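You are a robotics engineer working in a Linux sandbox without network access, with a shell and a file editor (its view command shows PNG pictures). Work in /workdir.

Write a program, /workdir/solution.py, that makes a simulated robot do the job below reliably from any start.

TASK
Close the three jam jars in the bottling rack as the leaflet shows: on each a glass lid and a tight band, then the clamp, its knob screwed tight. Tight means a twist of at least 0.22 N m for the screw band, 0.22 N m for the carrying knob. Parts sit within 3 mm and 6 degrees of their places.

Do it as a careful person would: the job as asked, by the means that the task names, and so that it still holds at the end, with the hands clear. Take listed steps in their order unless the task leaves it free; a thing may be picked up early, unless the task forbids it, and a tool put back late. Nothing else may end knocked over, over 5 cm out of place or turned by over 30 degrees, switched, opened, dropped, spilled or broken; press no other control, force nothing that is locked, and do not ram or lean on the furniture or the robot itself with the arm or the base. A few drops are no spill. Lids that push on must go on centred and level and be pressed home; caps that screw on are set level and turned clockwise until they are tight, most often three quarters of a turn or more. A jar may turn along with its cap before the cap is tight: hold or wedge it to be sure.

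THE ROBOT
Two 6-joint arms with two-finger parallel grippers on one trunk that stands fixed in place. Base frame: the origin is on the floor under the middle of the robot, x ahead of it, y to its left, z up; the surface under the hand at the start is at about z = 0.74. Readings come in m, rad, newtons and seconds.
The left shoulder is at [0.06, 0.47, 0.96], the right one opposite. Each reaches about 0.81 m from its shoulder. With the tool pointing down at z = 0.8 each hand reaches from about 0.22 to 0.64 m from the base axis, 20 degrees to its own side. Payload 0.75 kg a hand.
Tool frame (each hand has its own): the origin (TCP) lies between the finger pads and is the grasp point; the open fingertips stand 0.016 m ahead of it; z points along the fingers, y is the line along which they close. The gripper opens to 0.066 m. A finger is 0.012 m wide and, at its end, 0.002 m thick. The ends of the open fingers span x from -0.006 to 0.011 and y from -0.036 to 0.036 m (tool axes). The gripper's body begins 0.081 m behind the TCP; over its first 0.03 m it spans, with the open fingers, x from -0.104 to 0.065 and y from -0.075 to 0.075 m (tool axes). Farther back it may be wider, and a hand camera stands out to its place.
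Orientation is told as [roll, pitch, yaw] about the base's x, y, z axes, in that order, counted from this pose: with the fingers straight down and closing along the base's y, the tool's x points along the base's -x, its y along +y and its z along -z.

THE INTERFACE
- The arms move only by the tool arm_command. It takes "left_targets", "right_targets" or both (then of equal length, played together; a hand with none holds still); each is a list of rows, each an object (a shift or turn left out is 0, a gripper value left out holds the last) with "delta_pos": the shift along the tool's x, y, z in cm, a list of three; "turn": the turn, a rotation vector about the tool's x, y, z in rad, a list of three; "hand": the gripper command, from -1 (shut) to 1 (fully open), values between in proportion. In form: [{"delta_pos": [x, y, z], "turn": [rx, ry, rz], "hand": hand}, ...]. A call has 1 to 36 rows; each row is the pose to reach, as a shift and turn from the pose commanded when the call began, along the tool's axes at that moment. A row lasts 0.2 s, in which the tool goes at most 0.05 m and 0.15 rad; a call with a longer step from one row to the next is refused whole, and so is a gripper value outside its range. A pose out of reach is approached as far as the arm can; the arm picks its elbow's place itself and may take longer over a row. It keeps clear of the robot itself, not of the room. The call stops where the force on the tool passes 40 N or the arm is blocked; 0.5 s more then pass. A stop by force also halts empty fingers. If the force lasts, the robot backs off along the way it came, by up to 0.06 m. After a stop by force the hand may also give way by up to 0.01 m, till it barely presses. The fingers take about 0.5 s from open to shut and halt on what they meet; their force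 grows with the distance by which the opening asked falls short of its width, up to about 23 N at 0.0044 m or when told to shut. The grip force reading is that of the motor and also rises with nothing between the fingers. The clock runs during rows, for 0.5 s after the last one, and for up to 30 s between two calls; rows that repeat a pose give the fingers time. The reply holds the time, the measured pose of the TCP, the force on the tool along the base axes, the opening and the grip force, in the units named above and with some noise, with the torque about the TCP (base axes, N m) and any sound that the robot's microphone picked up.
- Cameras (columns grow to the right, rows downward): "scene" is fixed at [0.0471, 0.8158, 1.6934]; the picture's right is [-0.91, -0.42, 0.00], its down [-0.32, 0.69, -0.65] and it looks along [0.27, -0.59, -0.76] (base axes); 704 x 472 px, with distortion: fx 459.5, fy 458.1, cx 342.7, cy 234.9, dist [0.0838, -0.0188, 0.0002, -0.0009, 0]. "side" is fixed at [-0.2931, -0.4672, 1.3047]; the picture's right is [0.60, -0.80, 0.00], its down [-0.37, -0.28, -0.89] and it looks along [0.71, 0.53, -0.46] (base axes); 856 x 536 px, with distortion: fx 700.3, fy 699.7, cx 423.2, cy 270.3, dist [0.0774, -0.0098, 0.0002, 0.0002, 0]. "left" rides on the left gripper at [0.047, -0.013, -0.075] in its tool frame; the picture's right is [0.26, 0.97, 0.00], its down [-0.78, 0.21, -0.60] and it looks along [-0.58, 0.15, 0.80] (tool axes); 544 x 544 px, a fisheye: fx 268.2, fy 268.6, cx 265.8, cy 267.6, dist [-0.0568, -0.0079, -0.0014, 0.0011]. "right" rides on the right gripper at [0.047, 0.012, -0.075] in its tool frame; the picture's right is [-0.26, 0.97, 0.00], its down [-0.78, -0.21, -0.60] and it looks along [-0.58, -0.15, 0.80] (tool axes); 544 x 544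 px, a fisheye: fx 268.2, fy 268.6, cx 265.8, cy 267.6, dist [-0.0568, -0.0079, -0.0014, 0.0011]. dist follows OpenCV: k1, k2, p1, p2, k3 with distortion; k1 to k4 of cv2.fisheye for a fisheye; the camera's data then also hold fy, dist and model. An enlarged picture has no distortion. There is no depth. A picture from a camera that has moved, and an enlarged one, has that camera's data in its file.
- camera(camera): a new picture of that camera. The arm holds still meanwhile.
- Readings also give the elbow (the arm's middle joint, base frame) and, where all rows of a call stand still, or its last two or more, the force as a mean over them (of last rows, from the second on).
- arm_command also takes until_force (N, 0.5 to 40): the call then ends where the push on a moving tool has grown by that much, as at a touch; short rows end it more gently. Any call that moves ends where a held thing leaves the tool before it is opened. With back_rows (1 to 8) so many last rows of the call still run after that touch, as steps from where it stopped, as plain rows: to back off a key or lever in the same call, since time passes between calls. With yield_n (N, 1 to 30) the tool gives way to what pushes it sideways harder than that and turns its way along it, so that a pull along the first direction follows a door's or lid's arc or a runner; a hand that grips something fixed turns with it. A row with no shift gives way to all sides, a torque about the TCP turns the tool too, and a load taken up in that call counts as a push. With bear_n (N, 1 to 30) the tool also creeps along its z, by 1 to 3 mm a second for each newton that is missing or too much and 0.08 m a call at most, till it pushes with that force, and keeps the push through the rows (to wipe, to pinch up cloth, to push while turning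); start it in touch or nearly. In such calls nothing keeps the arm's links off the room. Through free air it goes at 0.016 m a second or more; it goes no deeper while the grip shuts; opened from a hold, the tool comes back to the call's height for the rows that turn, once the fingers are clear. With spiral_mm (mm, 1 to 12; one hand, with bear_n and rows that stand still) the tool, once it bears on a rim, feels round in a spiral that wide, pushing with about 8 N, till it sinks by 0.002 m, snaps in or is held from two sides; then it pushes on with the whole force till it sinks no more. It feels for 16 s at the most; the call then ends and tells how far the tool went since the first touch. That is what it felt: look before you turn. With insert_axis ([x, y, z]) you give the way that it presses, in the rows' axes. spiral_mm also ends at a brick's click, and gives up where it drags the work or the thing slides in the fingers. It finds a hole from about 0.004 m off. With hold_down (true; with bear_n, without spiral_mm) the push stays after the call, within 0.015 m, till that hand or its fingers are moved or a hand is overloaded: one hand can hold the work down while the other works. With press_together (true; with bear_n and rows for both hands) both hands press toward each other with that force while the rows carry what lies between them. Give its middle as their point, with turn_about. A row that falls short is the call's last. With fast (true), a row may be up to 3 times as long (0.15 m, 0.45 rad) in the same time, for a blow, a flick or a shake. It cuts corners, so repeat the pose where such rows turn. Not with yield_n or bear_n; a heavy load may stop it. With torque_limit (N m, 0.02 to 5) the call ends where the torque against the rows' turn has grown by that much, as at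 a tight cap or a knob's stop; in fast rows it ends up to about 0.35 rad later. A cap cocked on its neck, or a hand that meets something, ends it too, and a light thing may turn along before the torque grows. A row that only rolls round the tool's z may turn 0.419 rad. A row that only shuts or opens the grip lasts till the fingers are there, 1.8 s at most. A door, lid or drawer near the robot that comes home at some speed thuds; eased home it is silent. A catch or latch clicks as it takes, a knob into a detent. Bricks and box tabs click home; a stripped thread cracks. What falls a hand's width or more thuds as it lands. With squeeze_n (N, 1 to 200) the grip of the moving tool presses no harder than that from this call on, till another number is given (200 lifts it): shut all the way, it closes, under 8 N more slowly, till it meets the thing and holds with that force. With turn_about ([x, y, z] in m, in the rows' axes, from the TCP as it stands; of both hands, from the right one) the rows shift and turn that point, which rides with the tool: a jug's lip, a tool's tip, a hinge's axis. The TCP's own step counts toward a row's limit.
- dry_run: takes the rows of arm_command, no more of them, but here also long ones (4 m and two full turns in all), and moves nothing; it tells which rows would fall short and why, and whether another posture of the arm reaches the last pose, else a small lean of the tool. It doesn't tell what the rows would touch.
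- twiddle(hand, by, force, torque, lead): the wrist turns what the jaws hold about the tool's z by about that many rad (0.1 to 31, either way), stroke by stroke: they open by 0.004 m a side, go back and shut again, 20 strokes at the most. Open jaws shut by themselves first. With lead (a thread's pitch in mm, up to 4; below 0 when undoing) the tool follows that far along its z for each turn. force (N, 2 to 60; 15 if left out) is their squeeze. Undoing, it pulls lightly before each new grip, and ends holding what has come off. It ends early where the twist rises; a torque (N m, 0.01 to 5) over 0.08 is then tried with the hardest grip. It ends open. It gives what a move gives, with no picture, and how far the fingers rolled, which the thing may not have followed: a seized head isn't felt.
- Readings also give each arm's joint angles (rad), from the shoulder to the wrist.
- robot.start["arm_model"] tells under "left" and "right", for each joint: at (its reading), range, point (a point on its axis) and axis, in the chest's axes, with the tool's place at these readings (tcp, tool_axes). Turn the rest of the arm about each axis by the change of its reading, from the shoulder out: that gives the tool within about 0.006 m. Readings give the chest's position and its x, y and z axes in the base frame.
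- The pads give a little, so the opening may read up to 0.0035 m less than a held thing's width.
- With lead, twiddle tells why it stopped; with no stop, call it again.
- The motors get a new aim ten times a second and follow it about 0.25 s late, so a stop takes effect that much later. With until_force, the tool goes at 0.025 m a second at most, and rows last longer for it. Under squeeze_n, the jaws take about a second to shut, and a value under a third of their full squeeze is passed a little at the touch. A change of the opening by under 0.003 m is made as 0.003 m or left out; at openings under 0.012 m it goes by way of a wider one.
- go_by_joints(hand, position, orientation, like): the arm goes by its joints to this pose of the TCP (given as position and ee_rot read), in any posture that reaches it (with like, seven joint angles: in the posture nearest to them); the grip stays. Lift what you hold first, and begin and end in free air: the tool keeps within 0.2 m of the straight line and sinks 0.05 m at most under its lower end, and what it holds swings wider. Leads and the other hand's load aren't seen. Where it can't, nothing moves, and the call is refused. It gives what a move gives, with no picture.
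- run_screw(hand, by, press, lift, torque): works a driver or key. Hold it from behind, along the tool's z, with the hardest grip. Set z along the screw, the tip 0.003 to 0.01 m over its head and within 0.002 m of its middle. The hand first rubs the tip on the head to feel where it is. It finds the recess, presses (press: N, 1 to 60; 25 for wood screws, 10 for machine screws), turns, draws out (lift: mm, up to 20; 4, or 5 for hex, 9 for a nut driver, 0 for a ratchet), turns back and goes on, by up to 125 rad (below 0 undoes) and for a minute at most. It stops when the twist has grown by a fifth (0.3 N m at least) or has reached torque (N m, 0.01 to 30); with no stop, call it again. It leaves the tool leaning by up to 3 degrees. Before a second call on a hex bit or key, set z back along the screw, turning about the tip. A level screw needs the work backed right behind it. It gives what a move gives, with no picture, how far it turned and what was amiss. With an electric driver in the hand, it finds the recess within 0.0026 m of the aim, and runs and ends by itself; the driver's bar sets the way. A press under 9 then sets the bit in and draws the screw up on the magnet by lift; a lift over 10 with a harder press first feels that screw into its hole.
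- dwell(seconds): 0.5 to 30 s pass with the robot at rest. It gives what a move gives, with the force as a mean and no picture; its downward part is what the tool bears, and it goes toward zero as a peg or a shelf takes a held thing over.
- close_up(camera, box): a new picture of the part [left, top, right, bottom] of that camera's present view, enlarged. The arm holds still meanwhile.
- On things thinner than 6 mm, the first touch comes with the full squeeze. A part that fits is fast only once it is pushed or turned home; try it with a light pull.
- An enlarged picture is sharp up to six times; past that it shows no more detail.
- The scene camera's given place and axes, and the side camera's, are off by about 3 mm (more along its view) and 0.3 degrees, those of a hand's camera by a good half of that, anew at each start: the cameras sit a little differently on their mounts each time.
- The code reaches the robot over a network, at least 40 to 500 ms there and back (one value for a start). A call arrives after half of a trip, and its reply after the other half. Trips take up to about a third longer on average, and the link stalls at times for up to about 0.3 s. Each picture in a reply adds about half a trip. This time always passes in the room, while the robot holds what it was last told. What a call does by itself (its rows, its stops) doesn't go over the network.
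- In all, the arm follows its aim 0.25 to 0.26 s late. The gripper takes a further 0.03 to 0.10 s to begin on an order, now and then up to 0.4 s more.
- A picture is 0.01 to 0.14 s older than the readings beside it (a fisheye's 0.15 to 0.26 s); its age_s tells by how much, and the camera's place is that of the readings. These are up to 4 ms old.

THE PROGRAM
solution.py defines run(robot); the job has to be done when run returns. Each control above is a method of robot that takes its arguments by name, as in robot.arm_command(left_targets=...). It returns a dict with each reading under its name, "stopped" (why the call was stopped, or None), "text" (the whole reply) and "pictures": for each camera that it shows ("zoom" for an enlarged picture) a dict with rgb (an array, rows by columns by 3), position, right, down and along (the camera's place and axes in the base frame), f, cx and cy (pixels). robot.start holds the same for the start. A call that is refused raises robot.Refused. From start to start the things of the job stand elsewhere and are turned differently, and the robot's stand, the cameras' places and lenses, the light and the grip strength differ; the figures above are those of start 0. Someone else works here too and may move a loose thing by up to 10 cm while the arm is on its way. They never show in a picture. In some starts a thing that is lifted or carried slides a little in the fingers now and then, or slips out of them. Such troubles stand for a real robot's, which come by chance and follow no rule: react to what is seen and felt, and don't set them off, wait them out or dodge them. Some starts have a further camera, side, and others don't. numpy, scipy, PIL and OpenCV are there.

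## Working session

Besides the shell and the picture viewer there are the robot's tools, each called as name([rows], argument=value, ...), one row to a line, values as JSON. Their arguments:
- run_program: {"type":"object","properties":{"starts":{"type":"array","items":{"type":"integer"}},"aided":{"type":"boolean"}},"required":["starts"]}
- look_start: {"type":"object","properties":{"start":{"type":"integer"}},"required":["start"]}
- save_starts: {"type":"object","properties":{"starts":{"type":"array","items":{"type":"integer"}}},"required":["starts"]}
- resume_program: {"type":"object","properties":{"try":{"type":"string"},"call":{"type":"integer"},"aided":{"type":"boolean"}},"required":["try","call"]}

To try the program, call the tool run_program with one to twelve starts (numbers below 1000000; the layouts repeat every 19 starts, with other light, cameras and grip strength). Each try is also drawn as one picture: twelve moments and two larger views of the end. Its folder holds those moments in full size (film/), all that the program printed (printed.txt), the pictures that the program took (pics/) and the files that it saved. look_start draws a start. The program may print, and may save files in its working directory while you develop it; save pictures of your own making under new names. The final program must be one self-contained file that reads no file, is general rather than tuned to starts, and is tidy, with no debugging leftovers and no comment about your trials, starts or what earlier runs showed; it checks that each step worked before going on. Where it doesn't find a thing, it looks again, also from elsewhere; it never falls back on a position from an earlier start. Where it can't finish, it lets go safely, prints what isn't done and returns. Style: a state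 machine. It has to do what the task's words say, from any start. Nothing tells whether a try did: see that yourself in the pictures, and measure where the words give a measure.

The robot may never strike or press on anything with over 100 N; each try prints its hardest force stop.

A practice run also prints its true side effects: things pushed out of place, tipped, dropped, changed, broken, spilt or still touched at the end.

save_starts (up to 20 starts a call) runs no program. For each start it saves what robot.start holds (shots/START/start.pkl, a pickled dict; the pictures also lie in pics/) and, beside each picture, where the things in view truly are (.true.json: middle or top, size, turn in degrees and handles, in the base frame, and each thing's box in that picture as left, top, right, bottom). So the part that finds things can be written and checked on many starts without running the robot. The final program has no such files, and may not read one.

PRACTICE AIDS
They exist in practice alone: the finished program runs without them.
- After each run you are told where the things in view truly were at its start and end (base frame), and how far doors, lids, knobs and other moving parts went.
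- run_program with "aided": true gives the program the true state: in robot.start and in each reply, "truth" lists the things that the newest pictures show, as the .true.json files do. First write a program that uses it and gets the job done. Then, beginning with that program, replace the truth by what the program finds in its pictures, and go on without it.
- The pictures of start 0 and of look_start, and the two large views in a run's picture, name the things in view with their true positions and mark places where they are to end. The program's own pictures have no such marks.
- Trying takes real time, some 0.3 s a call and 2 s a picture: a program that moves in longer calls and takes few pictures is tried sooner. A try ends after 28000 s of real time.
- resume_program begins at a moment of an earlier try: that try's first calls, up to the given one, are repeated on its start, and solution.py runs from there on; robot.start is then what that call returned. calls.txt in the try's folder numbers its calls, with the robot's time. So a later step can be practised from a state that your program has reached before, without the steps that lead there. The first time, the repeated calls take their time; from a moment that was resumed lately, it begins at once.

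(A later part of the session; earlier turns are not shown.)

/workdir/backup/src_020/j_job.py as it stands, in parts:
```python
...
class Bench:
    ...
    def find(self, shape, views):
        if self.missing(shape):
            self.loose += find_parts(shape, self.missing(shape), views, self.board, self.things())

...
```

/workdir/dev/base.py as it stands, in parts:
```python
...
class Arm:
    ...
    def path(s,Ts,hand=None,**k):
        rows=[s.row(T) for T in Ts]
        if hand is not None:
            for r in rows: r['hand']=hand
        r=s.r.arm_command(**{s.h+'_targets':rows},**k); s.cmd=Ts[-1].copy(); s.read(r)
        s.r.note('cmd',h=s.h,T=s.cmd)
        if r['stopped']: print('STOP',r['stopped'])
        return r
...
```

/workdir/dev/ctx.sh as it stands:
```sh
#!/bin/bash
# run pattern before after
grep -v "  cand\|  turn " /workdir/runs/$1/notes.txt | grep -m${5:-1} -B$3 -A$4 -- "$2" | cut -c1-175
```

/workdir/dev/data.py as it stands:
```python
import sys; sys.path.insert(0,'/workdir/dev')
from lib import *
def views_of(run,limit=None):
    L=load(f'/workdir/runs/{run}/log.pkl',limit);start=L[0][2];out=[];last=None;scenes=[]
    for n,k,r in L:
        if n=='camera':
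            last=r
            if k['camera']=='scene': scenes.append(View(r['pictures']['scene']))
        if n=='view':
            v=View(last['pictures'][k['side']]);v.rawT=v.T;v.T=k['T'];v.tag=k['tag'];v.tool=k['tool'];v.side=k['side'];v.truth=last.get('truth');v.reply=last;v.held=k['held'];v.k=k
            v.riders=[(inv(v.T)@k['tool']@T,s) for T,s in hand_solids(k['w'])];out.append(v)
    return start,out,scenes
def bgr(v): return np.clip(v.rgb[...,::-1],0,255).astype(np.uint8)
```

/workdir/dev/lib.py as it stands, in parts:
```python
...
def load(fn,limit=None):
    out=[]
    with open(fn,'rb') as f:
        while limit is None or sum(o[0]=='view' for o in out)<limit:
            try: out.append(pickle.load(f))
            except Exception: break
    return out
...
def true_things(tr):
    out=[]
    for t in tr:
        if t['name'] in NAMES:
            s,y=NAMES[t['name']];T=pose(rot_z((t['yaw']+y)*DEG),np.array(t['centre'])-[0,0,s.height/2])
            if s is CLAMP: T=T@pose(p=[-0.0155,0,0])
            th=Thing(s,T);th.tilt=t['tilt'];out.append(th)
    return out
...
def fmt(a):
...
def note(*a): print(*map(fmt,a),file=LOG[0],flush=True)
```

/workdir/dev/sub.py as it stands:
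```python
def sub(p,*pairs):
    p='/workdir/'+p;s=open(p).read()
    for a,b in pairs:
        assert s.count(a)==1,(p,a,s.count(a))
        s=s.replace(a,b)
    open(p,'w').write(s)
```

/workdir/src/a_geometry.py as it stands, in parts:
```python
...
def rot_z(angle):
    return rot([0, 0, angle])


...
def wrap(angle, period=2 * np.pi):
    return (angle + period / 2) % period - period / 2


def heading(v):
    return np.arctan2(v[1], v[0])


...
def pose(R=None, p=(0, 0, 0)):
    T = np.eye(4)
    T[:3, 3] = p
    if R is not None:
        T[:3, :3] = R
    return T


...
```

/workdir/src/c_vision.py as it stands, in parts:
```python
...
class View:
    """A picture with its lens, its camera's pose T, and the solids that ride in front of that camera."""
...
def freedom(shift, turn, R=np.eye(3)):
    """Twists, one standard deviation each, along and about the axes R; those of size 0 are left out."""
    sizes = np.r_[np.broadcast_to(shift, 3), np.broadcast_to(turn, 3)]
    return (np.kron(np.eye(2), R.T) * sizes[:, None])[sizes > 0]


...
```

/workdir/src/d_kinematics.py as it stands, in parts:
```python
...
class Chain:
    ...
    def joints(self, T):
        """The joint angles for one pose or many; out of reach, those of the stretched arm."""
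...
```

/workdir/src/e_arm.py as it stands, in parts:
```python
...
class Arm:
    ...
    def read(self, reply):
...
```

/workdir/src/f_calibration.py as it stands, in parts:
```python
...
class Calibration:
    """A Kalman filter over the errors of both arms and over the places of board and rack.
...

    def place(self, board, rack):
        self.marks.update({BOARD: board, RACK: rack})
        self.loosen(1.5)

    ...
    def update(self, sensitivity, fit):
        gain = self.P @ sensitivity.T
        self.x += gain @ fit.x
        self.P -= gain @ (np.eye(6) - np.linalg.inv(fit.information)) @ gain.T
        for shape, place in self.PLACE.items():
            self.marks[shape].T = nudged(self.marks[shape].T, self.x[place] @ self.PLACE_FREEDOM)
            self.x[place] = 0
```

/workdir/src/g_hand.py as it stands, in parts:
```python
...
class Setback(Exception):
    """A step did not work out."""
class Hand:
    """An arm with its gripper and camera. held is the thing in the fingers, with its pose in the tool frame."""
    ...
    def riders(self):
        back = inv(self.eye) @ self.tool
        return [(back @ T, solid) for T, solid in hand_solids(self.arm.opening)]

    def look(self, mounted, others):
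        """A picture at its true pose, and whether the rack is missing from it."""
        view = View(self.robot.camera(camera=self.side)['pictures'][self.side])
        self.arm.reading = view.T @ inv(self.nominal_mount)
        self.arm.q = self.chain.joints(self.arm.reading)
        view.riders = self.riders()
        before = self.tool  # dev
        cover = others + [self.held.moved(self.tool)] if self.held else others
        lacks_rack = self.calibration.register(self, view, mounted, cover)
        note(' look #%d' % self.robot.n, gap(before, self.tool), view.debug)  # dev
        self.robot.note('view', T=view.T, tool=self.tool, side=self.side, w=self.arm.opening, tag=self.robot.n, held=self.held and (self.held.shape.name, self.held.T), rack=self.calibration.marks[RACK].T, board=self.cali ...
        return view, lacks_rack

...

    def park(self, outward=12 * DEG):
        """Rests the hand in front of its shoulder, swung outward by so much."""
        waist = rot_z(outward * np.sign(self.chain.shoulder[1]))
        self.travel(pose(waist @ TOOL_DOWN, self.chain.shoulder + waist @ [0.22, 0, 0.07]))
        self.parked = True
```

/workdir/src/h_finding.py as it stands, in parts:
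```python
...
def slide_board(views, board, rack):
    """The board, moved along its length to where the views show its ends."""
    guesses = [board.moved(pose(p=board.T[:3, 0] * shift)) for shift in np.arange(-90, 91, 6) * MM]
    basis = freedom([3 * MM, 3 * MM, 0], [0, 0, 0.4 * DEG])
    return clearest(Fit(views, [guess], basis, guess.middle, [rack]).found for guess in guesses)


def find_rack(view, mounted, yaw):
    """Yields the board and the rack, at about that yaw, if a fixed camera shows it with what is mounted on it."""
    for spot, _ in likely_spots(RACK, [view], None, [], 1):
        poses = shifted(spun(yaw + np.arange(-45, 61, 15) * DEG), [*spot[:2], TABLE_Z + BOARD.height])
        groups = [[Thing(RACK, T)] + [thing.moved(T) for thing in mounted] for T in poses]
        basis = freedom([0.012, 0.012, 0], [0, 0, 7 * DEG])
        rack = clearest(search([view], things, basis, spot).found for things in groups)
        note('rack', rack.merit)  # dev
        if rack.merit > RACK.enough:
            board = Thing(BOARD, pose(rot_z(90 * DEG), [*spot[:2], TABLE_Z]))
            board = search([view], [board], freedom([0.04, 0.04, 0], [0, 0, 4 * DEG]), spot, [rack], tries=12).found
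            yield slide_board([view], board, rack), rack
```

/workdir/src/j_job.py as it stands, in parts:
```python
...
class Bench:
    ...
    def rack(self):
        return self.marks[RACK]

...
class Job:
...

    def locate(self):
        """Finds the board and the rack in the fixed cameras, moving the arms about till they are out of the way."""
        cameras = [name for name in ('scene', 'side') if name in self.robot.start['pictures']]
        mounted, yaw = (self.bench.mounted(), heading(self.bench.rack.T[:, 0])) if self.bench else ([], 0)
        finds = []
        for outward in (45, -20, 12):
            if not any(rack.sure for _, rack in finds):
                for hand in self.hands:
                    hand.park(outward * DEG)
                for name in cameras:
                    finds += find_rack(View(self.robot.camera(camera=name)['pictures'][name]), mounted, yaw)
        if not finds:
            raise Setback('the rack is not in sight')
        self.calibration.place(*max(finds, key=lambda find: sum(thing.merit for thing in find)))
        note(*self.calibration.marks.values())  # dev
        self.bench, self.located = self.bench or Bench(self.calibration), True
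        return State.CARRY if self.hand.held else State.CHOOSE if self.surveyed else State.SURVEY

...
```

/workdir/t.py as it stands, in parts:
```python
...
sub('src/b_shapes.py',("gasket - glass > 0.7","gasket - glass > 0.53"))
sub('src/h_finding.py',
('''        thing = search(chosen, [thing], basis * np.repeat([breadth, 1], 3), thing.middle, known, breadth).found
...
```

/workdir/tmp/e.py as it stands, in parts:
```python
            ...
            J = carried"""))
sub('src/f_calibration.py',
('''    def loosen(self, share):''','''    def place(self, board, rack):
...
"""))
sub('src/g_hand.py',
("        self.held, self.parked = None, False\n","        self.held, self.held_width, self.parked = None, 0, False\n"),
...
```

```bash
cd /workdir && cat dev/sub.py && python3 - <<'E'
import sys; sys.path.insert(0,'dev')
from sub import sub
sub('src/h_finding.py',
('''    """Yields the board and the rack, at about that yaw, if a fixed camera shows it with what is mounted on it."""
''','''    """Yields the board and the rack, at about that yaw, if the view shows it with what is mounted on it."""
'''),
('''        basis = freedom([0.012, 0.012, 0], [0, 0, 7 * DEG])
''','''        basis = freedom([0.012, 0.012, 0.012 * view.fisheye], [3 * DEG * view.fisheye] * 2 + [7 * DEG])
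'''),
('''        if rack.merit > RACK.enough:
''','''        if rack.merit > RACK.enough:
            level = pose(rot_z(heading(rack.T[:, 0])), [*rack.T[:2, 3], TABLE_Z + BOARD.height])
            view.T, rack.T = level @ inv(rack.T) @ view.T, level
'''))
E
cat > dev/handrack.py <<'E'
import sys,glob,json; sys.path.insert(0,'/workdir/dev')
from lib import *
import lib
LOG[0]=open('/dev/null','w')
seen=set()
for f in sorted(glob.glob('/workdir/runs/02[256]*/log.pkl')):
    start=pickle.load(open(f,'rb'))[2]
    if 'truth' not in start: continue
    tr={t.shape:t for t in true_things(start['truth'])}
    if RACK not in tr: continue
    class R: pass
    r=R();r.start=start
    h=Hand(r,'right',Calibration());v=View(start['pictures']['right']);v.riders=h.riders()
    t=time.time();out=list(find_rack(v,[],0))
    s=f.split('/')[3]+' %.1fs'%(time.time()-t)
    for b,k in out:
        rel=gap(inv(tr[RACK].T)@tr[BOARD].T,inv(k.T)@b.T)
        ky=wrap(heading(k.T[:,0])-heading(tr[RACK].T[:,0]),RACK.period);by=wrap(heading(b.T[:,0])-heading(tr[BOARD].T[:,0]),np.pi)
        s+=' merit %.2f %.2f sure %d rack err %s yaw %.1f | board-rack err %s yaw %.1f'%(k.merit,b.merit,k.sure,fmt(k.middle-tr[RACK].middle),ky/DEG,fmt(b.middle-k.middle-tr[BOARD].middle+tr[RACK].middle),(by-ky)/DEG)
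    print(s,flush=True)
E
python3 dev/handrack.py
```

```text
def sub(p,*pairs):
    p='/workdir/'+p;s=open(p).read()
    for a,b in pairs:
        assert s.count(a)==1,(p,a,s.count(a))
        s=s.replace(a,b)
    open(p,'w').write(s)
022_start394 0.3s
022_start399 2.0s
022_start401 0.2s
022_start404 0.2s
022_start405 2.2s
022_start406 2.1s
022_start407 0.2s
022_start408 0.2s
022_start409 1.9s
022_start410 0.2s
022_start412 0.2s
022_start414 0.2s
025_start401 0.2s
025_start419 1.8s
025_start420 0.2s
025_start421 0.2s
025_start422 2.7s merit 0.33 0.57 sure 0 rack err (-9.8 -4.9 0.0) yaw -3.6 | board-rack err (1.7 2.2 0.0) yaw 0.4
025_start424 1.9s
025_start427 0.2s
025_start430 0.2s
025_start431 0.2s
025_start434 0.2s
025_start435 0.2s
025_start436 2.0s
026_start431 0.2s
026_start437 2.0s
026_start439 0.2s
026_start441 2.5s merit 0.36 0.65 sure 1 rack err (-12.6 -5.2 0.0) yaw -3.6 | board-rack err (2.3 -2.9 0.0) yaw 1.1
026_start442 0.2s
026_start444 0.2s
026_start445 2.0s
026_start447 1.6s
026_start448 1.9s
026_start450 1.9s
026_start451 0.2s
026_start452 2.0s
```

```bash
cd /workdir && cat > dev/handrack.py <<'E'
import sys,glob,json; sys.path.insert(0,'/workdir/dev')
from data import *
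LOG[0]=open('/dev/null','w')
for f in sorted(glob.glob('/workdir/runs/02[56]*/log.pkl')):
    run=f.split('/')[3]
    start,views,_=views_of(run,9)
    tr={t.shape:t for t in true_things(start['truth'])}
    if RACK not in tr or len(views)<9: continue
    for v in (views[0],views[8]):
        v.T=v.rawT
        t=time.time();out=list(find_rack(v,[],0))
        s=run+' %s %.1fs'%(v.side,time.time()-t)
        for b,k in out:
            ky=wrap(heading(k.T[:,0])-heading(tr[RACK].T[:,0]),RACK.period);by=wrap(heading(b.T[:,0])-heading(tr[BOARD].T[:,0]),np.pi)
            s+=' merit %.2f %.2f sure %d rack err %s yaw %.1f | board-rack err %s yaw %.1f'%(k.merit,b.merit,k.sure,fmt(k.middle-tr[RACK].middle),ky/DEG,fmt(b.middle-k.middle-tr[BOARD].middle+tr[RACK].middle),(by-ky)/DEG)
        print(s,flush=True)
E
python3 dev/handrack.py
```

```text
025_start401 right 3.2s merit 0.44 0.56 sure 1 rack err (0.5 -4.6 0.0) yaw -2.5 | board-rack err (-2.1 -34 0.0) yaw 0.2
025_start401 left 2.9s merit 0.53 0.69 sure 1 rack err (4.4 -10.3 0.0) yaw 2.5 | board-rack err (-0.7 3.3 0.0) yaw 0.1
025_start419 right 2.9s merit 0.43 0.61 sure 1 rack err (-6.2 13.4 0.0) yaw 0.8 | board-rack err (-0.6 -0.7 0.0) yaw 0.1
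025_start419 left 2.9s merit 0.51 0.62 sure 1 rack err (-1.6 1.7 0.0) yaw 1.4 | board-rack err (-0.8 1.7 0.0) yaw 0.1
025_start420 right 3.0s merit 0.53 0.70 sure 1 rack err (0.5 2.4 0.0) yaw -2.4 | board-rack err (-1.7 -32 0.0) yaw 0.1
025_start420 left 3.0s merit 0.52 0.68 sure 1 rack err (-2.4 -7.8 0.0) yaw 2.3 | board-rack err (-0.5 3.0 0.0) yaw 0.1
025_start421 right 3.0s merit 0.50 0.63 sure 1 rack err (7.3 10.4 0.0) yaw 0.0 | board-rack err (-0.3 -32 0.0) yaw -0.1
025_start421 left 2.9s merit 0.51 0.59 sure 1 rack err (3.5 4.0 0.0) yaw 2.2 | board-rack err (0.5 -22 0.0) yaw 0.0
025_start422 right 2.9s merit 0.51 0.64 sure 1 rack err (-4.2 7.9 0.0) yaw -2.7 | board-rack err (-1.5 -32 0.0) yaw -0.2
025_start422 left 2.9s merit 0.52 0.64 sure 1 rack err (-5.3 17.1 0.0) yaw -3.7 | board-rack err (-0.0 -1.8 0.0) yaw 0.1
025_start424 right 2.9s merit 0.48 0.67 sure 1 rack err (-0.6 -5.9 0.0) yaw 2.7 | board-rack err (0.1 0.6 0.0) yaw -0.3
025_start424 left 2.9s merit 0.46 0.61 sure 1 rack err (-5.7 -4.4 0.0) yaw 2.7 | board-rack err (-0.5 2.5 0.0) yaw 0.1
025_start427 right 3.0s merit 0.49 0.62 sure 1 rack err (-1.6 3.8 0.0) yaw -0.4 | board-rack err (-0.5 -32 0.0) yaw 0.1
025_start427 left 2.9s merit 0.52 0.64 sure 1 rack err (-0.3 -3.7 0.0) yaw -6.3 | board-rack err (-0.3 -2.3 0.0) yaw 0.0
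025_start430 right 2.9s merit 0.51 0.64 sure 1 rack err (-0.2 6.9 0.0) yaw 3.2 | board-rack err (1.5 -30 0.0) yaw 0.1
025_start430 left 3.0s merit 0.43 0.54 sure 1 rack err (1.7 3.7 0.0) yaw -0.9 | board-rack err (-0.7 3.6 0.0) yaw -0.1
025_start431 right 2.9s merit 0.48 0.67 sure 1 rack err (-3.5 8.9 0.0) yaw 1.9 | board-rack err (0.3 -29 0.0) yaw -0.1
025_start431 left 3.0s merit 0.53 0.62 sure 1 rack err (-0.3 -0.7 0.0) yaw -1.2 | board-rack err (-0.3 0.8 0.0) yaw -0.1
025_start434 right 2.9s merit 0.46 0.71 sure 1 rack err (-0.2 13.8 0.0) yaw -0.2 | board-rack err (-0.6 -1.1 0.0) yaw -0.0
025_start434 left 3.0s merit 0.53 0.72 sure 1 rack err (-0.8 -1.0 0.0) yaw -4.7 | board-rack err (-0.6 -1.6 0.0) yaw 0.1
025_start435 right 3.0s merit 0.52 0.61 sure 1 rack err (-1.4 -7.7 0.0) yaw -2.8 | board-rack err (-0.5 -4.5 0.0) yaw -0.3
025_start435 left 3.0s merit 0.53 0.62 sure 1 rack err (2.8 3.9 0.0) yaw 2.3 | board-rack err (-0.4 2.0 0.0) yaw 0.0
025_start436 right 3.0s merit 0.53 0.66 sure 1 rack err (-1.3 -0.5 0.0) yaw -1.4 | board-rack err (-0.6 -2.0 0.0) yaw -0.1
025_start436 left 3.0s merit 0.52 0.67 sure 1 rack err (9.5 12.4 0.0) yaw -6.1 | board-rack err (-0.2 -2.1 0.0) yaw 0.0
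026_start431 right 3.0s merit 0.49 0.67 sure 1 rack err (-3.3 8.9 0.0) yaw 1.9 | board-rack err (0.2 -29 0.0) yaw -0.0
026_start431 left 3.0s merit 0.51 0.61 sure 1 rack err (-0.2 -0.5 0.0) yaw -1.2 | board-rack err (-0.4 0.2 0.0) yaw -0.0
026_start437 right 3.0s merit 0.49 0.64 sure 1 rack err (-4.1 -17.5 0.0) yaw 0.5 | board-rack err (-0.7 -1.1 0.0) yaw -0.3
026_start437 left 2.9s merit 0.49 0.59 sure 1 rack err (2.2 1.5 0.0) yaw -0.8 | board-rack err (-0.5 1.2 0.0) yaw 0.2
026_start439 right 3.0s merit 0.51 0.62 sure 1 rack err (1.0 -3.6 0.0) yaw -2.8 | board-rack err (-0.6 -4.2 0.0) yaw 0.1
026_start439 left 2.9s merit 0.47 0.61 sure 1 rack err (-0.5 -9.2 0.0) yaw 2.4 | board-rack err (-0.5 2.4 0.0) yaw 0.1
026_start441 right 3.0s merit 0.52 0.61 sure 1 rack err (-3.9 1.5 0.0) yaw -3.0 | board-rack err (-2.3 -33 0.0) yaw -0.2
026_start441 left 3.0s merit 0.47 0.64 sure 1 rack err (-5.0 18.4 0.0) yaw -3.8 | board-rack err (-0.2 -2.3 0.0) yaw 0.0
026_start442 right 2.9s merit 0.48 0.61 sure 1 rack err (-0.6 16.0 0.0) yaw 3.6 | board-rack err (-0.3 0.7 0.0) yaw -0.1
026_start442 left 3.0s merit 0.51 0.64 sure 1 rack err (-3.4 -2.4 0.0) yaw -2.3 | board-rack err (-0.3 -1.6 0.0) yaw 0.1
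026_start444 right 3.1s merit 0.46 0.53 sure 1 rack err (-2.4 -3.5 0.0) yaw 4.2 | board-rack err (-0.6 0.8 0.0) yaw -0.1
026_start444 left 2.9s merit 0.54 0.61 sure 1 rack err (7.3 4.0 0.0) yaw 1.8 | board-rack err (-0.7 7.9 0.0) yaw 0.1
026_start445 right 3.1s merit 0.52 0.61 sure 1 rack err (0.2 -2.9 0.0) yaw 0.7 | board-rack err (-0.5 -0.7 0.0) yaw -0.2
026_start445 left 2.9s merit 0.51 0.69 sure 1 rack err (7.0 -9.3 0.0) yaw -2.0 | board-rack err (-0.5 -0.2 0.0) yaw -0.1
026_start447 right 3.0s merit 0.53 0.71 sure 1 rack err (-1.8 1.5 0.0) yaw 1.5 | board-rack err (-0.5 0.8 0.0) yaw -0.0
026_start447 left 2.9s merit 0.50 0.64 sure 1 rack err (3.6 -9.4 0.0) yaw 0.7 | board-rack err (0.2 1.1 0.0) yaw 0.1
026_start448 right 2.8s merit 0.55 0.65 sure 1 rack err (-5.0 -12.5 0.0) yaw 3.7 | board-rack err (0.1 0.4 0.0) yaw -0.0
026_start448 left 2.8s merit 0.56 0.62 sure 1 rack err (-4.4 2.1 0.0) yaw 1.4 | board-rack err (-0.7 1.7 0.0) yaw 0.1
026_start451 right 2.8s merit 0.53 0.73 sure 1 rack err (-0.3 2.4 0.0) yaw 0.6 | board-rack err (-0.5 -1.0 0.0) yaw -0.1
026_start451 left 2.8s merit 0.48 0.66 sure 1 rack err (4.7 1.4 0.0) yaw -1.3 | board-rack err (-0.7 0.6 0.0) yaw -0.2
026_start452 right 3.0s merit 0.51 0.66 sure 1 rack err (8.6 -0.7 0.0) yaw -2.1 | board-rack err (-1.1 -2.9 0.0) yaw 0.0
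026_start452 left 3.1s merit 0.52 0.66 sure 1 rack err (1.6 -4.2 0.0) yaw 0.8 | board-rack err (-0.9 1.4 0.0) yaw 0.1
```

```bash
cd /workdir && python3 - <<'E'
import sys; sys.path.insert(0,'dev')
from sub import sub
sub('src/h_finding.py',
('''    """Yields the board and the rack, at about that yaw, if the view shows it with what is mounted on it."""
''','''    """Yields the board and the rack, at about that yaw, if the view shows it with what is mounted on it.

    With them comes whether their place is rough, as it is when a hand's camera took the view.
    """
'''),
('''            yield slide_board([view], board, rack), rack
''','''            yield slide_board([view], board, rack), rack, view.fisheye
'''))
sub('src/f_calibration.py',
('''    def place(self, board, rack):
        self.marks.update({BOARD: board, RACK: rack})
''','''    def place(self, board, rack, rough):
        self.marks.update({BOARD: board, RACK: rack})
        self.P[60:, 60:] += rough * np.tile(np.diag([2, 2, 5]) ** 2, (2, 2))
'''))
sub('src/g_hand.py',
('''    def look(self, mounted, others):
        """A picture at its true pose, and whether the rack is missing from it."""
        view = View(self.robot.camera(camera=self.side)['pictures'][self.side])
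        self.arm.reading = view.T @ inv(self.nominal_mount)
        self.arm.q = self.chain.joints(self.arm.reading)
        view.riders = self.riders()
''','''    def picture(self):
        view = View(self.robot.camera(camera=self.side)['pictures'][self.side])
        self.arm.reading = view.T @ inv(self.nominal_mount)
        self.arm.q = self.chain.joints(self.arm.reading)
        view.T, view.riders = self.eye, self.riders()
        return view

    def look(self, mounted, others):
        """A picture at its true pose, and whether the rack is missing from it."""
        view = self.picture()
'''),
('''    def park(self, outward=12 * DEG):
        """Rests the hand in front of its shoulder, swung outward by so much."""
''','''    def park(self, outward=12 * DEG, reach=0.22):
        """Rests the hand so far in front of its shoulder, swung outward by so much."""
'''),
('waist @ [0.22, 0, 0.07]','waist @ [reach, 0, 0.07]'))
s=open('src/j_job.py').read()
a=s.index('    def locate(self):');b=s.index('        note(*self.calibration.marks.values())')
s=s[:a]+'''    def overviews(self):
        """Yields pictures of the table: from the fixed cameras, the arms swung this way and that, then from the hands."""
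        for outward, reach in ((-70, 0.22), (45, 0.42)):
            for hand in self.hands:
                hand.park(outward * DEG, reach)
            for name in sorted({'scene', 'side'} & set(self.robot.start['pictures'])):
                yield View(self.robot.camera(camera=name)['pictures'][name])
        for hand in self.hands:
            hand.park(-45 * DEG, 0.42)
            yield hand.picture()
            hand.park()

    def locate(self):
        """Finds the board and the rack."""
        mounted, yaw = (self.bench.mounted(), heading(self.bench.rack.T[:, 0])) if self.bench else ([], 0)
        finds = []
        for view in self.overviews():
            finds += find_rack(view, mounted, yaw)
            if any(rack.sure for _, rack, _ in finds):
                break
        for hand in self.hands:
            hand.park()
        if not finds:
            raise Setback('the rack is not in sight')
        self.calibration.place(*max(finds, key=lambda find: find[1].merit))
'''+s[b:]
s=s.replace('the arms swung this way and that, then from the hands','the arms swung in and out, then from the hands')
open('src/j_job.py','w').write(s)
E
grep -n "sits badly" runs/026*/notes.txt; sh dev/ctx.sh 026_start439 "sits badly" 32 3 | cut -c1-220
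```

```text
runs/026_start439/notes.txt:669:!!! SETBACK the clamp sits badly
runs/026_start441/notes.txt:791:!!! SETBACK the clamp sits badly
runs/026_start444/notes.txt:676:!!! SETBACK the clamp sits badly
runs/026_start452/notes.txt:655:!!! SETBACK the clamp sits badly
  place cost 0.05 (495 95 848)
 look #554 (0.4 0.7 0.3 2.0 1.4 -1.3)  rack n455 q0.48 x3 board n74 q0.68 x2
  measure n112 q0.44 x0.1 (0.1 0.0 0.3 -3.4 2.3 6.5) clamp(495 96 930) t1 <err(1.7 -1.5 0.1) t1 y0.3>
ALIGN t=1114 #554
 look #557 (0.1 -0.2 -0.1 -0.3 0.6 0.3)  rack n392 q0.46 x0 board n62 q0.69 x1
  measure n112 q0.49 x0.0 (-0.1 -0.0 -0.2 1.6 -2.6 0.3) clamp(494 96 895) t1 <err(1.8 -0.7 0.8) t2 y-0.5>
  settle (0.1 -0.6 -0.6) #558
 look #559 (0.2 0.0 0.1 -0.0 -0.2 -0.3)  rack n383 q0.46 x2 board n59 q0.69 x1
  measure n114 q0.50 x0.2 (-0.0 0.2 0.4 -6.0 19.2 -7.7) clamp(495 94 889) t1 <err(1.0 -0.9 0.8) t1 y-0.8>
  hover (0.1 -0.5 33)
LOWER t=1120 #559
   resync #560
  down (-0.2 1.1 -0.5) (29 -24 0.7)
 look #562 (-0.2 -0.2 0.2 -0.4 -0.1 0.2)  rack n366 q0.48 x1 board n61 q0.69 x1
  measure n113 q0.50 x0.0 (0.0 0.0 0.0 3.4 -1.1 -1.1) clamp(494 96 875) t1 <err(1.5 -1.3 0.7) t2 y-0.4>
  down (0.0 1.0 -0.8) (29 -24 0.7)
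   resync #563
  down (-0.2 0.6 -1.3) (9.8 -7.6 13.0)
 look #565 (-0.0 0.0 -0.0 0.4 -1.1 0.1)  rack n392 q0.49 x1 board n52 q0.69 x0
  measure n90 q0.44 x4.5 (0.0 0.2 0.5 3.4 16.4 81) clamp(494 96 857) t1 <err(1.4 -0.9 0.8) t0 y-0.7>
  measure n74 q0.25 x4.1 (3.2 0.4 0.5 151 -158 66) clamp(497 96 857) t36 <err(4.6 -0.7 0.8) t0 y-5.1>
  measure n81 q0.27 x3.5 (1.1 1.6 2.8 41 -142 85) clamp(495 98 859) t24 <err(2.5 0.5 3.1) t0 y-3.4>
  measure n88 q0.45 x3.3 (-0.0 -0.1 0.2 134 -235 93) clamp(494 96 856) t1 <err(1.4 -1.2 0.5) t0 y0.1>
  measure n83 q0.48 x0.4 (0.1 -0.1 0.2 -20 -6.6 101) clamp(494 96 856) t1 <err(1.5 -1.2 0.5) t0 y0.5>
  measure n90 q0.48 x3.3 (0.5 0.3 1.1 -158 219 101) clamp(495 96 857) t1 <err(1.9 -0.8 1.3) t0 y0.5>
  measure n66 q0.27 x4.3 (-1.3 -0.8 -0.9 -220 195 155) clamp(493 95 855) t16 <err(0.1 -1.9 -0.7) t0 y4.0>
  measure n70 q0.15 x1.4 (-1.3 -0.6 2.7 -104 68 74) clamp(493 95 859) t41 <err(0.1 -1.7 3.0) t0 y-7.0>
  down (0.2 0.7 -1.5) (9.8 -7.6 13.0)
INSPECT t=1135 #569
 look #570 (0.0 -0.1 -0.1 -0.7 0.0 -0.1)  rack n487 q0.47 x0 board n73 q0.71 x0
  measure n149 q0.46 x1.9 (0.0 0.2 0.9 -13.0 4.9 109) clamp(494 95 856) t1 <err(1.2 -0.9 0.4) t0 y0.9>
  seated (-0.0 0.1 0.9) 0.80 6.27
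!!! SETBACK the clamp sits badly
RECOVER t=1135 #570
CHOOSE t=1141 #574
 route clamp(494 95 856) t1 <err(1.2 -0.9 0.4) t0 y0.9> 0.06 left h8 lean6 (495 95 848)
```

```bash
cd /workdir && cat src/b_shapes.py
```

```text
# ---------------------------------------------------------------- what the things look like
# Sizes are in millimetres, each thing's origin is the middle of its foot. An edge is a row of:
# point (3), tangent (3), a direction to its coloured side (3), and the colour expected there.

ANY, BLUE, RED, GOLD, DARK, MINT = range(6)
SPINS = np.arange(48) * 7.5 * DEG
UPTURNED = range(144, 241, 6)
SOCKETS = polygon(62, 0, 3)[:, :2]
BOARD_HALF = np.array([310, 150])
BOARD_THICKNESS = 12


def edge_rows(points, tangents, inward, colour):
    rows = np.empty((len(points), 10))
    rows[:, :3], rows[:, 3:6], rows[:, 6:9], rows[:, 9] = points * MM, unit(tangents), unit(inward), colour
    return rows


def curve(points, colour):
    tangents = np.roll(points, -1, 0) - np.roll(points, 1, 0)
    return edge_rows(points, tangents, points.mean(axis=0) - points, colour)


def stack_edges(rings, eye, colour, spacing, creases=(), ridges=False):
    """The silhouette of a convex stack of polygons, and the visible part of the rings named in creases."""
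    rings = np.array(rings)
    after = np.roll(rings, -1, 1)
    middle = rings.mean(axis=(0, 1))
    normals = np.cross(after[:-1] - rings[:-1], rings[1:] - rings[:-1])
    walls = ((eye - rings[:-1]) * normals).sum(axis=2) > 0
    n = rings.shape[1]
    facing = np.vstack([np.full(n, eye[2] < rings[0, 0, 2]), walls, np.full(n, eye[2] > rings[-1, 0, 2])])
    before = np.roll(walls, 1, 1)
    creased = np.isin(np.arange(len(rings)), creases)[:, None]
    groups = [(rings, after, facing[:-1] ^ facing[1:], colour), (rings, after, facing[:-1] & facing[1:] & creased, ANY),
              (rings[:-1], rings[1:], walls ^ before, colour), (rings[:-1], rings[1:], walls & before & ridges, ANY)]
    rows = []
    for starts, ends, chosen, kind in groups:
        a, b = starts[chosen], ends[chosen]
        counts = np.maximum(1, np.round(norm(b - a, axis=1) / spacing)).astype(int)
        which = np.repeat(np.arange(len(a)), counts)
        share = (np.arange(len(which)) - (np.cumsum(counts) - counts)[which] + 0.5) / counts[which]
        points = a[which] + (b - a)[which] * share[:, None]
        rows.append(edge_rows(points, (b - a)[which], middle - points, kind))
    return np.vstack(rows)


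def lathe(profile, corners=48, centre=(0, 0)):
    return [polygon(radius, z, corners, centre) for radius, z in profile]


class Grip:
    """A way to hold a shape: a point of the fingers, depth behind their tips, meets its axis at a height."""

    def __init__(self, height, width, depth=0, leans=range(-36, 55, 6), every=1, first=0, cost=0):
        self.height, self.width, self.depth = height * MM, width * MM, depth * MM
        self.leans, self.cost = np.array(leans) * DEG, cost
        self.allowed = np.arange(len(SPINS)) % every == first
        self.opening = min(self.width + 13 * MM, FULL_OPENING)

    def tools(self, lean, spins):
        """Tool poses in the shape's frame, leaning toward each of the headings in spins."""
        R = rot_y(lean) @ np.diag([1.0, -1, -1])
        point = [4 * MM * np.clip(wrap(lean, np.pi) / 0.4, -0.5, 1) * (self.depth == 0), 0, FINGER_TIP - self.depth]
        return spun(spins) @ pose(R, UP * self.height - R @ point)


class Shape:
    """solids: the matter; opaque: what hides its own edges; period: its turn of symmetry.

    contrasts: how it stands out from above at the height level, as (colour, a ring that has more of it,
    a ring that has less, the usual difference); enough: the least share of its edges that must be met;
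    margin: how many times that share leaves no doubt.

    topples: whether it falls over, rather than back, when tilted; rests_on_side: whether it can be left so;
    entry: how far over its place it first engages; slides: how far over its place it is let go;
    spare_grips: what is tried where its usual grips fail.
    """
    opaque, spare_grips = [], []
    period, margin = None, 1.3
    topples, rests_on_side = False, True
    slides = 0

    @property
    def turns(self):
        """The SPINS, by index, after which it is the same as before."""
        return range(0, len(SPINS), round(self.period / SPINS[1]) if self.period else 1)

    def likeness(self, view, T):
        """How well, from 0 to 1, the colour within its outline in a view suits it."""
        return 1

    def belies(self, view, T):
        """Whether its colours in a view tell that it is the other way up."""
        return False

    def visible_edges(self, eye):
        rows = np.vstack(self.edges(eye / MM))
        for solid in self.opaque:
            rows = rows[~solid.hides(rows[:, :3], eye, -0.4 * MM)]
        return rows


class Board(Shape):
    name, height, enough = 'board', BOARD_THICKNESS * MM, 0.33
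    solids = [Solid(box([-310, 310], [-150, 150], [0, BOARD_THICKNESS]))]

    def edges(self, eye):
        corners = np.array([[1, 1], [-1, 1], [-1, -1], [1, -1]])
        rings = [np.c_[corners * (BOARD_HALF - inset), np.full(4, z)] for inset, z in ((0.5, 0.5), (0.5, 11.5))]
        return [stack_edges(rings, eye, BLUE, 8)]


class Rack(Shape):
    name, height, period = 'rack', 124 * MM, 120 * DEG
    level, contrasts, enough = 10 * MM, [(BLUE, (0, 95), (105, 125), 2.0)], 0.27
    solids = opaque = ([prism(99, 0, 9, 32), prism(8, 10, 95), prism(4, 95, 124, 8)]
                       + [prism(34.4, 10, 32, 6, centre) for centre in SOCKETS])

    def edges(self, eye):
        rows = [stack_edges(lathe([(99, 0.3), (100, 2), (100, 8), (98, 10)], 120), eye, BLUE, 6),
                stack_edges(lathe([(8, 45), (8, 95)], 16), eye, ANY, 4),
                stack_edges(lathe([(3.9, 99), (3.9, 123), (3, 124)], 12), eye, ANY, 3)]
        rows[1:] = [part[part[:, 2] > low * MM] for part, low in zip(rows[1:], (45.5, 99.5))]
        return rows + [stack_edges(lathe([(34.4, 10), (34.4, 32)], 6, centre), eye, ANY, 5, creases=[1], ridges=True)
                       for centre in SOCKETS]


class Jar(Shape):
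    name, height, period = 'jar', 74 * MM, 60 * DEG
    level, contrasts, topples = 34 * MM, [(RED, (0, 22), (45, 55), 0.7)], True
    enough, entry = 0.24, 22 * MM
    grips = [Grip(63, 43, leans=range(-18, 55, 6))]
    grips += [Grip(height, width, depth, range(-150, 151, 6), 8, first, cost)
              for height, depth, cost in ((34, 12, 1), (23, 6, 1.6), (14, 3, 2.6))
              for width, first in ((58, 4), (50, 0))]
    spare_grips = [Grip(68, 43, 6, range(-126, 127, 12), cost=4)]
    solids = [Solid(*lathe([(28.9, 0), (28.9, 54), (24, 60)], 6)), prism(21.5, 58, 74)]
    jam = [lathe([(26, 4), (26, 53), (19.7, 59.5)], 6), lathe([(17, 59.5), (17, 66.5)], 36)]
    opaque = [Solid(*rings) for rings in jam]

    def edges(self, eye):
        body = stack_edges(self.jam[0], eye, RED, 3)
        glass = stack_edges(lathe([(28.9, 0), (28.9, 54)], 6), eye, ANY, 4)
        neck = stack_edges(lathe([(21.5, 60), (21.5, 73.7)], 40), eye, ANY, 3, creases=[1])
        rows = [body[body[:, 2] < 59 * MM], glass[glass[:, 2] < 53.9 * MM], neck[neck[:, 2] > 60.1 * MM]]
        return rows + [curve(self.jam[1][1], RED)]


class Lid(Shape):
    name, height = 'lid', 14 * MM
    level, contrasts = 9 * MM, [(MINT, (0, 10), (15, 23), 0.25)]
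    enough, entry = 0.25, 7 * MM
    grips = [Grip(7, 43, leans=range(-24, 73, 6)), Grip(9.5, 43, leans=UPTURNED)]
    solids = [prism(16.5, 0, 6), prism(21.5, 6, 14)]

    def edges(self, eye):
        gasket = stack_edges(lathe([(21.5, 6), (21.5, 8.7)]), eye, RED, 3, creases=[1])
        glass = stack_edges(lathe([(21.4, 8.7), (21.4, 13), (20.4, 14)]), eye, ANY, 3)
        hole = curve(polygon(16.5, 8.7, 36), RED)
        hole[:, 6:9] *= -1
        return [gasket, glass[glass[:, 2] > 8.8 * MM], hole]

    def belies(self, view, T):
        """The gasket is bright from below, and pale through the glass."""
        gasket, glass = view.ring_colours(T, [(19, 8), (8, 8)])[:, RED]
        return (gasket - glass > 0.53) == (apply(inv(T), view.T[:3, 3])[2] > 0)


class Band(Shape):
    name, height = 'band', 20 * MM
    level, contrasts = 18 * MM, [(GOLD, (17, 25), (33, 39), 0.6), (DARK, (0, 12), (33, 39), 0.4)]
    enough, entry, pitch = 0.35, 13 * MM, 3.4 * MM
    grips = [Grip(7, 52), Grip(13, 52, leans=UPTURNED)]
    solids = [prism(26, 0, 20)]

    def edges(self, eye):
        wall = stack_edges(lathe([(26, 0), (26, 17), (25.2, 20)], 60), eye, GOLD, 2.5)
        return [wall, curve(polygon(16, 20, 40), ANY)]


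class Clamp(Shape):
    name, height, period = 'clamp', 16 * MM, 120 * DEG
    level, contrasts = 16 * MM, [(DARK, (0, 4), (7, 11), 0.7)]
    enough, entry, slides, rests_on_side = 0.3, 29 * MM, 2.5 * MM, False
    grips = [Grip(8, 26)]
    blade = np.array([[10, -7.5], [66, -9.5], [70.5, -7], [72.5, 0], [70.5, 7], [66, 9.5], [10, 7.5]])
    blades = [[np.c_[corners, np.full(7, z)] @ rot_z(k * 120 * DEG).T for z in (0, 4)]
              for k, corners in enumerate([blade] * 3)]
    solids = opaque = [prism(13, 0, 16)] + [Solid(*rings) for rings in blades]

    def edges(self, eye):
        arms = np.vstack([stack_edges(rings, eye, ANY, 3.5) for rings in self.blades])
        hub = stack_edges(lathe([(13, 4), (13, 16)], 36), eye, ANY, 2, creases=[1])
        return [arms[np.hypot(arms[:, 0], arms[:, 1]) > 15 * MM], hub[hub[:, 2] > 4.1 * MM],
                curve(polygon(4.6, 16, 16), ANY)]


class Knob(Shape):
    name, height, period = 'knob', 34 * MM, 45 * DEG
    level, contrasts, topples = 26 * MM, [(DARK, (0, 15), (26, 32), 0.8)], True
    enough, margin, entry, pitch = 0.26, 1.75, 6 * MM, 1.25 * MM
    grips = [Grip(21, 36), Grip(28, 36, leans=UPTURNED)]
    solids = [prism(11, 0, 19), prism(18, 19, 34)]
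    opaque = [prism(11, 0, 19), prism(17, 19, 31)]
    lobes = 17.3 + 0.7 * np.cos(8 * np.arange(48) * 2 * np.pi / 48)

    def edges(self, eye):
        head = stack_edges(lathe([(self.lobes, 19), (self.lobes, 31), (self.lobes - 2.6, 34)]), eye, DARK, 2.5)
        shank = stack_edges(lathe([(11, 0), (11, 19)], 28), eye, DARK, 2.5)
        return [rows[~behind.hides(2 * rows[:, :3] - eye * MM, eye * MM, MM)]
                for rows, behind in zip((head, shank), self.opaque)]

    def likeness(self, view, T):
        """Shadows may be as dark, but they are tinted."""
        return np.interp(view.ring_colours(T, [(9, 26)])[0, BLUE], [-0.5, -0.33, 0.22, 0.42], [0.3, 1, 1, 0.3])


BOARD, RACK, JAR, LID, BAND, CLAMP, KNOB = Board(), Rack(), Jar(), Lid(), Band(), Clamp(), Knob()

FINGER = Solid(box([-6, 8], [0, 2.5], [16]), box([-27, 22], [4, 26], [-32]), box([-32, 31], [5, 31], [-48]),
               box([-32, 31], [6, 32], [-58]), box([-22, 22], [8, 32], [-80]))
HAND_BODY = [Solid(box([-28, 24], [-78, 78], [-110, -73])), Solid(box([-104, 0], [-25, 25], [-150, -81]))]
CAMERA_AND_WRIST = [Solid(box([38, 66], [-26, 26], [-97, -70])), Solid(box([-35, 35], [-35, 35], [-240, -110]))]
FINGER_POINTS = np.vstack([FINGER.surface(6 * MM), [p for p in FINGER.surface(2.5 * MM) if p[2] > 0]])
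BODY_POINTS = np.vstack([solid.surface(9 * MM) for solid in HAND_BODY + CAMERA_AND_WRIST])
PLATFORM = box([0, 0.195], [-1, 1], [0.85])
COUNTER_CORNER = np.array([0.015, -0.33, 0.16])
OVERHANG_Z = TABLE_Z + 0.13


def hand_solids(opening):
    """The gripper's pieces as (pose in the tool frame, solid)."""
    fingers = [(pose(np.diag([1.0, side, 1.0]), [0, side * opening / 2, 0]), FINGER) for side in (1, -1)]
    return fingers + [(np.eye(4), solid) for solid in HAND_BODY]


def hand_points(opening):
    finger = FINGER_POINTS + [0, opening / 2, 0]
    return np.vstack([finger, finger * [1, -1, 1], BODY_POINTS])


def counter_room(board, points):
    """By how much points keep more than a safe distance from the counter, whose top overhangs the table's right end."""
    x, y, z = (points - board.T[:3, 3] - COUNTER_CORNER).T
    return np.max([-x, y + np.clip(OVERHANG_Z - points[:, 2], 0, 0.02), z], axis=0).min() - 10 * MM


class Thing:
    """A shape at a pose; merit tells how well it was last seen."""

    def __init__(self, shape, T, merit=0):
        self.shape, self.T, self.merit = shape, T, merit

    @property
    def middle(self):
        return apply(self.T, [0, 0, self.shape.height / 2])

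    @property
    def sure(self):
        return self.merit > self.shape.margin * self.shape.enough

    def corners(self):
        return apply(self.T, np.vstack([solid.corners for solid in self.shape.solids]))

    def pieces(self):
        return [(self.T, solid) for solid in self.shape.solids]

    def moved(self, motion):
        return Thing(self.shape, motion @ self.T, self.merit)

    def turned(self, R, centre):
        return self.moved(turned(np.eye(4), R, centre))

    def levelled(self, most):
        """The thing set upright, unless it is tilted by more than so much."""
        return self if tilt(self.T) > most else self.turned(swing(self.T[:3, 2], UP), self.middle)

    def over(self, tool):
        """How far its top stands over the fingertips of a tool."""
        return self.corners()[:, 2].max() - apply(tool, TIPS)[2]
```

```bash
cd /workdir && cat > dev/clampyaw.py <<'E'
import sys,glob; sys.path.insert(0,'/workdir/dev')
from lib import *
for run in sys.argv[1:]:
    L=load(f'/workdir/runs/{run}/log.pkl');n=0;last=None;print(run)
    for name,k,r in L[1:]:
        if r is None: continue
        n+=1
        if not isinstance(r,dict) or 'truth' not in r: continue
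        tr={t.shape:t for t in true_things(r['truth'])}
        if CLAMP in tr and RACK in tr and norm((tr[CLAMP].middle-tr[RACK].middle)[:2])<.01:
            c=tr[CLAMP];rel=inv(tr[RACK].T)@c.T
            s='%s yaw %.1f tilt %.1f'%(fmt(rel[:3,3]),wrap(heading(rel[:,0]),120*DEG)/DEG,c.tilt)
            if s!=last: print(' ',n,name,s,[round(r.get(h+'_gripper_width',0)*1e3) for h in('left','right')])
            last=s
E
python3 dev/clampyaw.py 026_start439 026_start444 026_start452 026_start447| head -150
```

```text
026_start439
  553 arm_command (-0.5 1.0 170) yaw 0.0 tilt 1.0 [24, 39]
  555 arm_command (-1.5 1.0 136) yaw 0.0 tilt 2.0 [24, 39]
  556 arm_command (-1.5 0.0 134) yaw 0.0 tilt 2.0 [24, 39]
  558 arm_command (-0.5 -1.0 128) yaw 0.0 tilt 1.0 [24, 39]
  560 go_by_joints (-0.5 -1.0 127) yaw 0.0 tilt 1.0 [24, 39]
  561 arm_command (-1.5 1.0 114) yaw 0.0 tilt 2.0 [24, 39]
  563 go_by_joints (-0.5 0.0 114) yaw 0.0 tilt 2.0 [24, 39]
  564 arm_command (-1.4 0.6 96) yaw 5.0 tilt 0.0 [23, 39]
  566 arm_command (-0.4 -0.4 96) yaw 5.0 tilt 3.0 [30, 39]
  567 arm_command (-1.4 0.4 96) yaw 6.0 tilt 2.0 [38, 39]
  568 arm_command (-1.4 -0.4 96) yaw 5.0 tilt 0.0 [38, 39]
  583 arm_command (-1.4 -1.4 96) yaw 5.0 tilt 0.0 [25, 39]
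  584 arm_command (-1.4 -0.4 130) yaw 5.0 tilt 1.0 [25, 39]
  586 arm_command (-1.0 2.3 170) yaw -1.0 tilt 2.0 [25, 39]
  588 arm_command (0.5 0.6 145) yaw 1.0 tilt 1.0 [25, 39]
  589 arm_command (-0.2 -0.6 140) yaw -0.0 tilt 1.0 [25, 39]
  591 go_by_joints (-0.2 -0.6 141) yaw -0.0 tilt 1.0 [25, 39]
  592 arm_command (0.8 1.4 125) yaw -0.0 tilt 1.0 [25, 39]
  593 go_by_joints (0.8 -0.6 126) yaw -0.0 tilt 1.0 [25, 39]
  594 camera (-0.2 -0.6 126) yaw -0.0 tilt 1.0 [0, 0]
  595 arm_command (0.8 -0.6 117) yaw -0.0 tilt 1.0 [25, 39]
  596 arm_command (1.8 -0.6 113) yaw -0.0 tilt 1.0 [25, 39]
  598 go_by_joints (1.8 -0.6 114) yaw -0.0 tilt 1.0 [25, 39]
  599 arm_command (0.8 0.4 97) yaw -0.0 tilt 1.0 [25, 39]
  601 arm_command (-0.2 0.4 96) yaw -0.0 tilt 0.0 [31, 39]
  686 arm_command (0.8 0.4 96) yaw -0.0 tilt 0.0 [35, 48]
  712 arm_command (-0.2 -0.6 96) yaw -0.0 tilt 0.0 [34, 48]
  715 arm_command (0.8 0.4 96) yaw -0.0 tilt 0.0 [35, 48]
  724 arm_command (-0.2 0.4 96) yaw -0.0 tilt 0.0 [35, 48]
  752 arm_command (-0.2 1.4 96) yaw -0.0 tilt 0.0 [35, 48]
  756 arm_command (-0.2 0.4 96) yaw -0.0 tilt 0.0 [35, 48]
026_start444
  604 arm_command (1.0 0.7 172) yaw 1.0 tilt 1.0 [24, 39]
  606 arm_command (-0.3 1.6 147) yaw 0.0 tilt 2.0 [24, 39]
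  607 arm_command (-2.3 -0.4 133) yaw 0.0 tilt 2.0 [24, 39]
  608 camera (-2.3 -0.4 132) yaw 0.0 tilt 2.0 [0, 0]
  609 arm_command (-2.3 -0.4 129) yaw 0.0 tilt 2.0 [24, 39]
  610 go_by_joints (-1.3 0.6 129) yaw 0.0 tilt 1.0 [24, 39]
  612 arm_command (1.0 -1.3 117) yaw 1.0 tilt 3.0 [24, 39]
  613 arm_command (-0.0 -1.3 112) yaw 1.0 tilt 3.0 [24, 39]
  615 arm_command (0.9 -1.7 96) yaw 5.0 tilt 1.0 [23, 39]
  617 arm_command (-0.1 -1.7 96) yaw 5.0 tilt 0.0 [30, 39]
  633 arm_command (1.3 -1.7 96) yaw -2.0 tilt 0.0 [23, 39]
  634 arm_command (0.3 -1.7 123) yaw -2.0 tilt 0.0 [23, 39]
  635 camera (0.3 -1.7 124) yaw -2.0 tilt 0.0 [0, 0]
  636 arm_command (-0.5 0.7 173) yaw 1.0 tilt 3.0 [23, 39]
  638 arm_command (-0.5 0.7 147) yaw 1.0 tilt 1.0 [23, 39]
  639 arm_command (-1.5 0.7 134) yaw 1.0 tilt 1.0 [23, 39]
  641 arm_command (-1.5 0.7 128) yaw 1.0 tilt 1.0 [23, 39]
  642 camera (-1.5 -0.3 128) yaw 1.0 tilt 1.0 [0, 0]
  643 arm_command (-1.5 -0.3 116) yaw 1.0 tilt 1.0 [23, 39]
  644 arm_command (-1.5 -0.3 111) yaw 1.0 tilt 1.0 [23, 39]
  646 arm_command (-0.5 -0.3 96) yaw 1.0 tilt 1.0 [23, 39]
  648 arm_command (-0.5 -0.3 96) yaw 1.0 tilt 0.0 [29, 39]
026_start452
  612 arm_command (-3.2 0.4 169) yaw -0.0 tilt 1.0 [60, 24]
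  614 arm_command (-0.2 1.4 158) yaw -0.0 tilt 1.0 [60, 24]
  615 arm_command (2.8 1.4 137) yaw -0.0 tilt 1.0 [60, 24]
  617 arm_command (2.0 -0.7 130) yaw -1.0 tilt 1.0 [60, 24]
  618 go_by_joints (-0.2 1.4 130) yaw -0.0 tilt 1.0 [60, 24]
  619 go_by_joints (-0.2 2.4 130) yaw -0.0 tilt 1.0 [60, 24]
  620 go_by_joints (0.8 1.4 130) yaw -0.0 tilt 1.0 [60, 24]
  622 arm_command (-0.2 -0.6 114) yaw -0.0 tilt 1.0 [60, 24]
  624 arm_command (0.9 -0.3 99) yaw -5.0 tilt 1.0 [60, 24]
  625 arm_command (-0.1 0.7 96) yaw -5.0 tilt 1.0 [60, 24]
  626 camera (-0.1 1.7 96) yaw -5.0 tilt 1.0 [0, 0]
  627 arm_command (0.9 1.7 96) yaw -5.0 tilt 0.0 [60, 29]
  645 arm_command (0.1 1.5 96) yaw -6.0 tilt 0.0 [25, 51]
  646 arm_command (0.1 0.5 128) yaw -6.0 tilt 0.0 [25, 51]
  648 arm_command (-0.5 0.6 174) yaw 1.0 tilt 0.0 [25, 51]
  650 arm_command (-0.5 -0.4 149) yaw 1.0 tilt 0.0 [25, 51]
  651 arm_command (-0.2 0.4 138) yaw -0.0 tilt 0.0 [25, 51]
  653 arm_command (-0.5 0.6 126) yaw 1.0 tilt 0.0 [25, 51]
  654 go_by_joints (0.5 0.6 126) yaw 1.0 tilt 0.0 [25, 51]
  655 go_by_joints (1.5 0.6 130) yaw 1.0 tilt 0.0 [25, 51]
  656 go_by_joints (0.5 0.6 123) yaw 1.0 tilt 0.0 [25, 51]
  657 go_by_joints (0.5 0.6 129) yaw 1.0 tilt 0.0 [25, 51]
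  659 arm_command (0.5 -0.4 114) yaw 1.0 tilt 1.0 [25, 51]
  660 camera (0.5 -0.4 113) yaw 1.0 tilt 1.0 [0, 0]
  661 arm_command (-0.5 -0.4 98) yaw 1.0 tilt 0.0 [25, 51]
  663 arm_command (-0.5 -0.4 96) yaw 1.0 tilt 0.0 [31, 51]
  721 arm_command (-0.5 0.6 96) yaw 1.0 tilt 0.0 [34, 48]
026_start447
  580 arm_command (-1.5 0.0 168) yaw 0.0 tilt 1.0 [60, 24]
  582 arm_command (-0.5 1.0 148) yaw 0.0 tilt 1.0 [60, 24]
  583 arm_command (-0.5 0.0 138) yaw 0.0 tilt 1.0 [60, 24]
  585 arm_command (1.5 -1.0 127) yaw 0.0 tilt 1.0 [60, 24]
  586 go_by_joints (-0.5 -1.0 126) yaw 0.0 tilt 1.0 [60, 24]
  588 go_by_joints (0.5 -1.0 128) yaw 0.0 tilt 1.0 [60, 24]
  590 arm_command (-0.5 -1.0 112) yaw 0.0 tilt 1.0 [60, 24]
  592 arm_command (0.5 0.0 96) yaw 0.0 tilt 1.0 [60, 24]
  594 arm_command (-0.5 1.0 96) yaw 0.0 tilt 0.0 [60, 30]
  615 arm_command (0.5 1.0 96) yaw 0.0 tilt 0.0 [60, 34]
  637 arm_command (-0.5 1.0 96) yaw 0.0 tilt 0.0 [60, 34]
  642 arm_command (0.5 1.0 96) yaw 0.0 tilt 0.0 [60, 34]
  643 arm_command (-0.5 1.0 96) yaw 0.0 tilt 0.0 [60, 34]
  644 arm_command (0.5 1.0 96) yaw 0.0 tilt 0.0 [60, 44]
  697 arm_command (0.5 0.0 96) yaw 0.0 tilt 0.0 [60, 34]
  700 arm_command (0.5 1.0 96) yaw 0.0 tilt 0.0 [60, 34]
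  701 arm_command (0.5 0.0 96) yaw 0.0 tilt 0.0 [60, 34]
```

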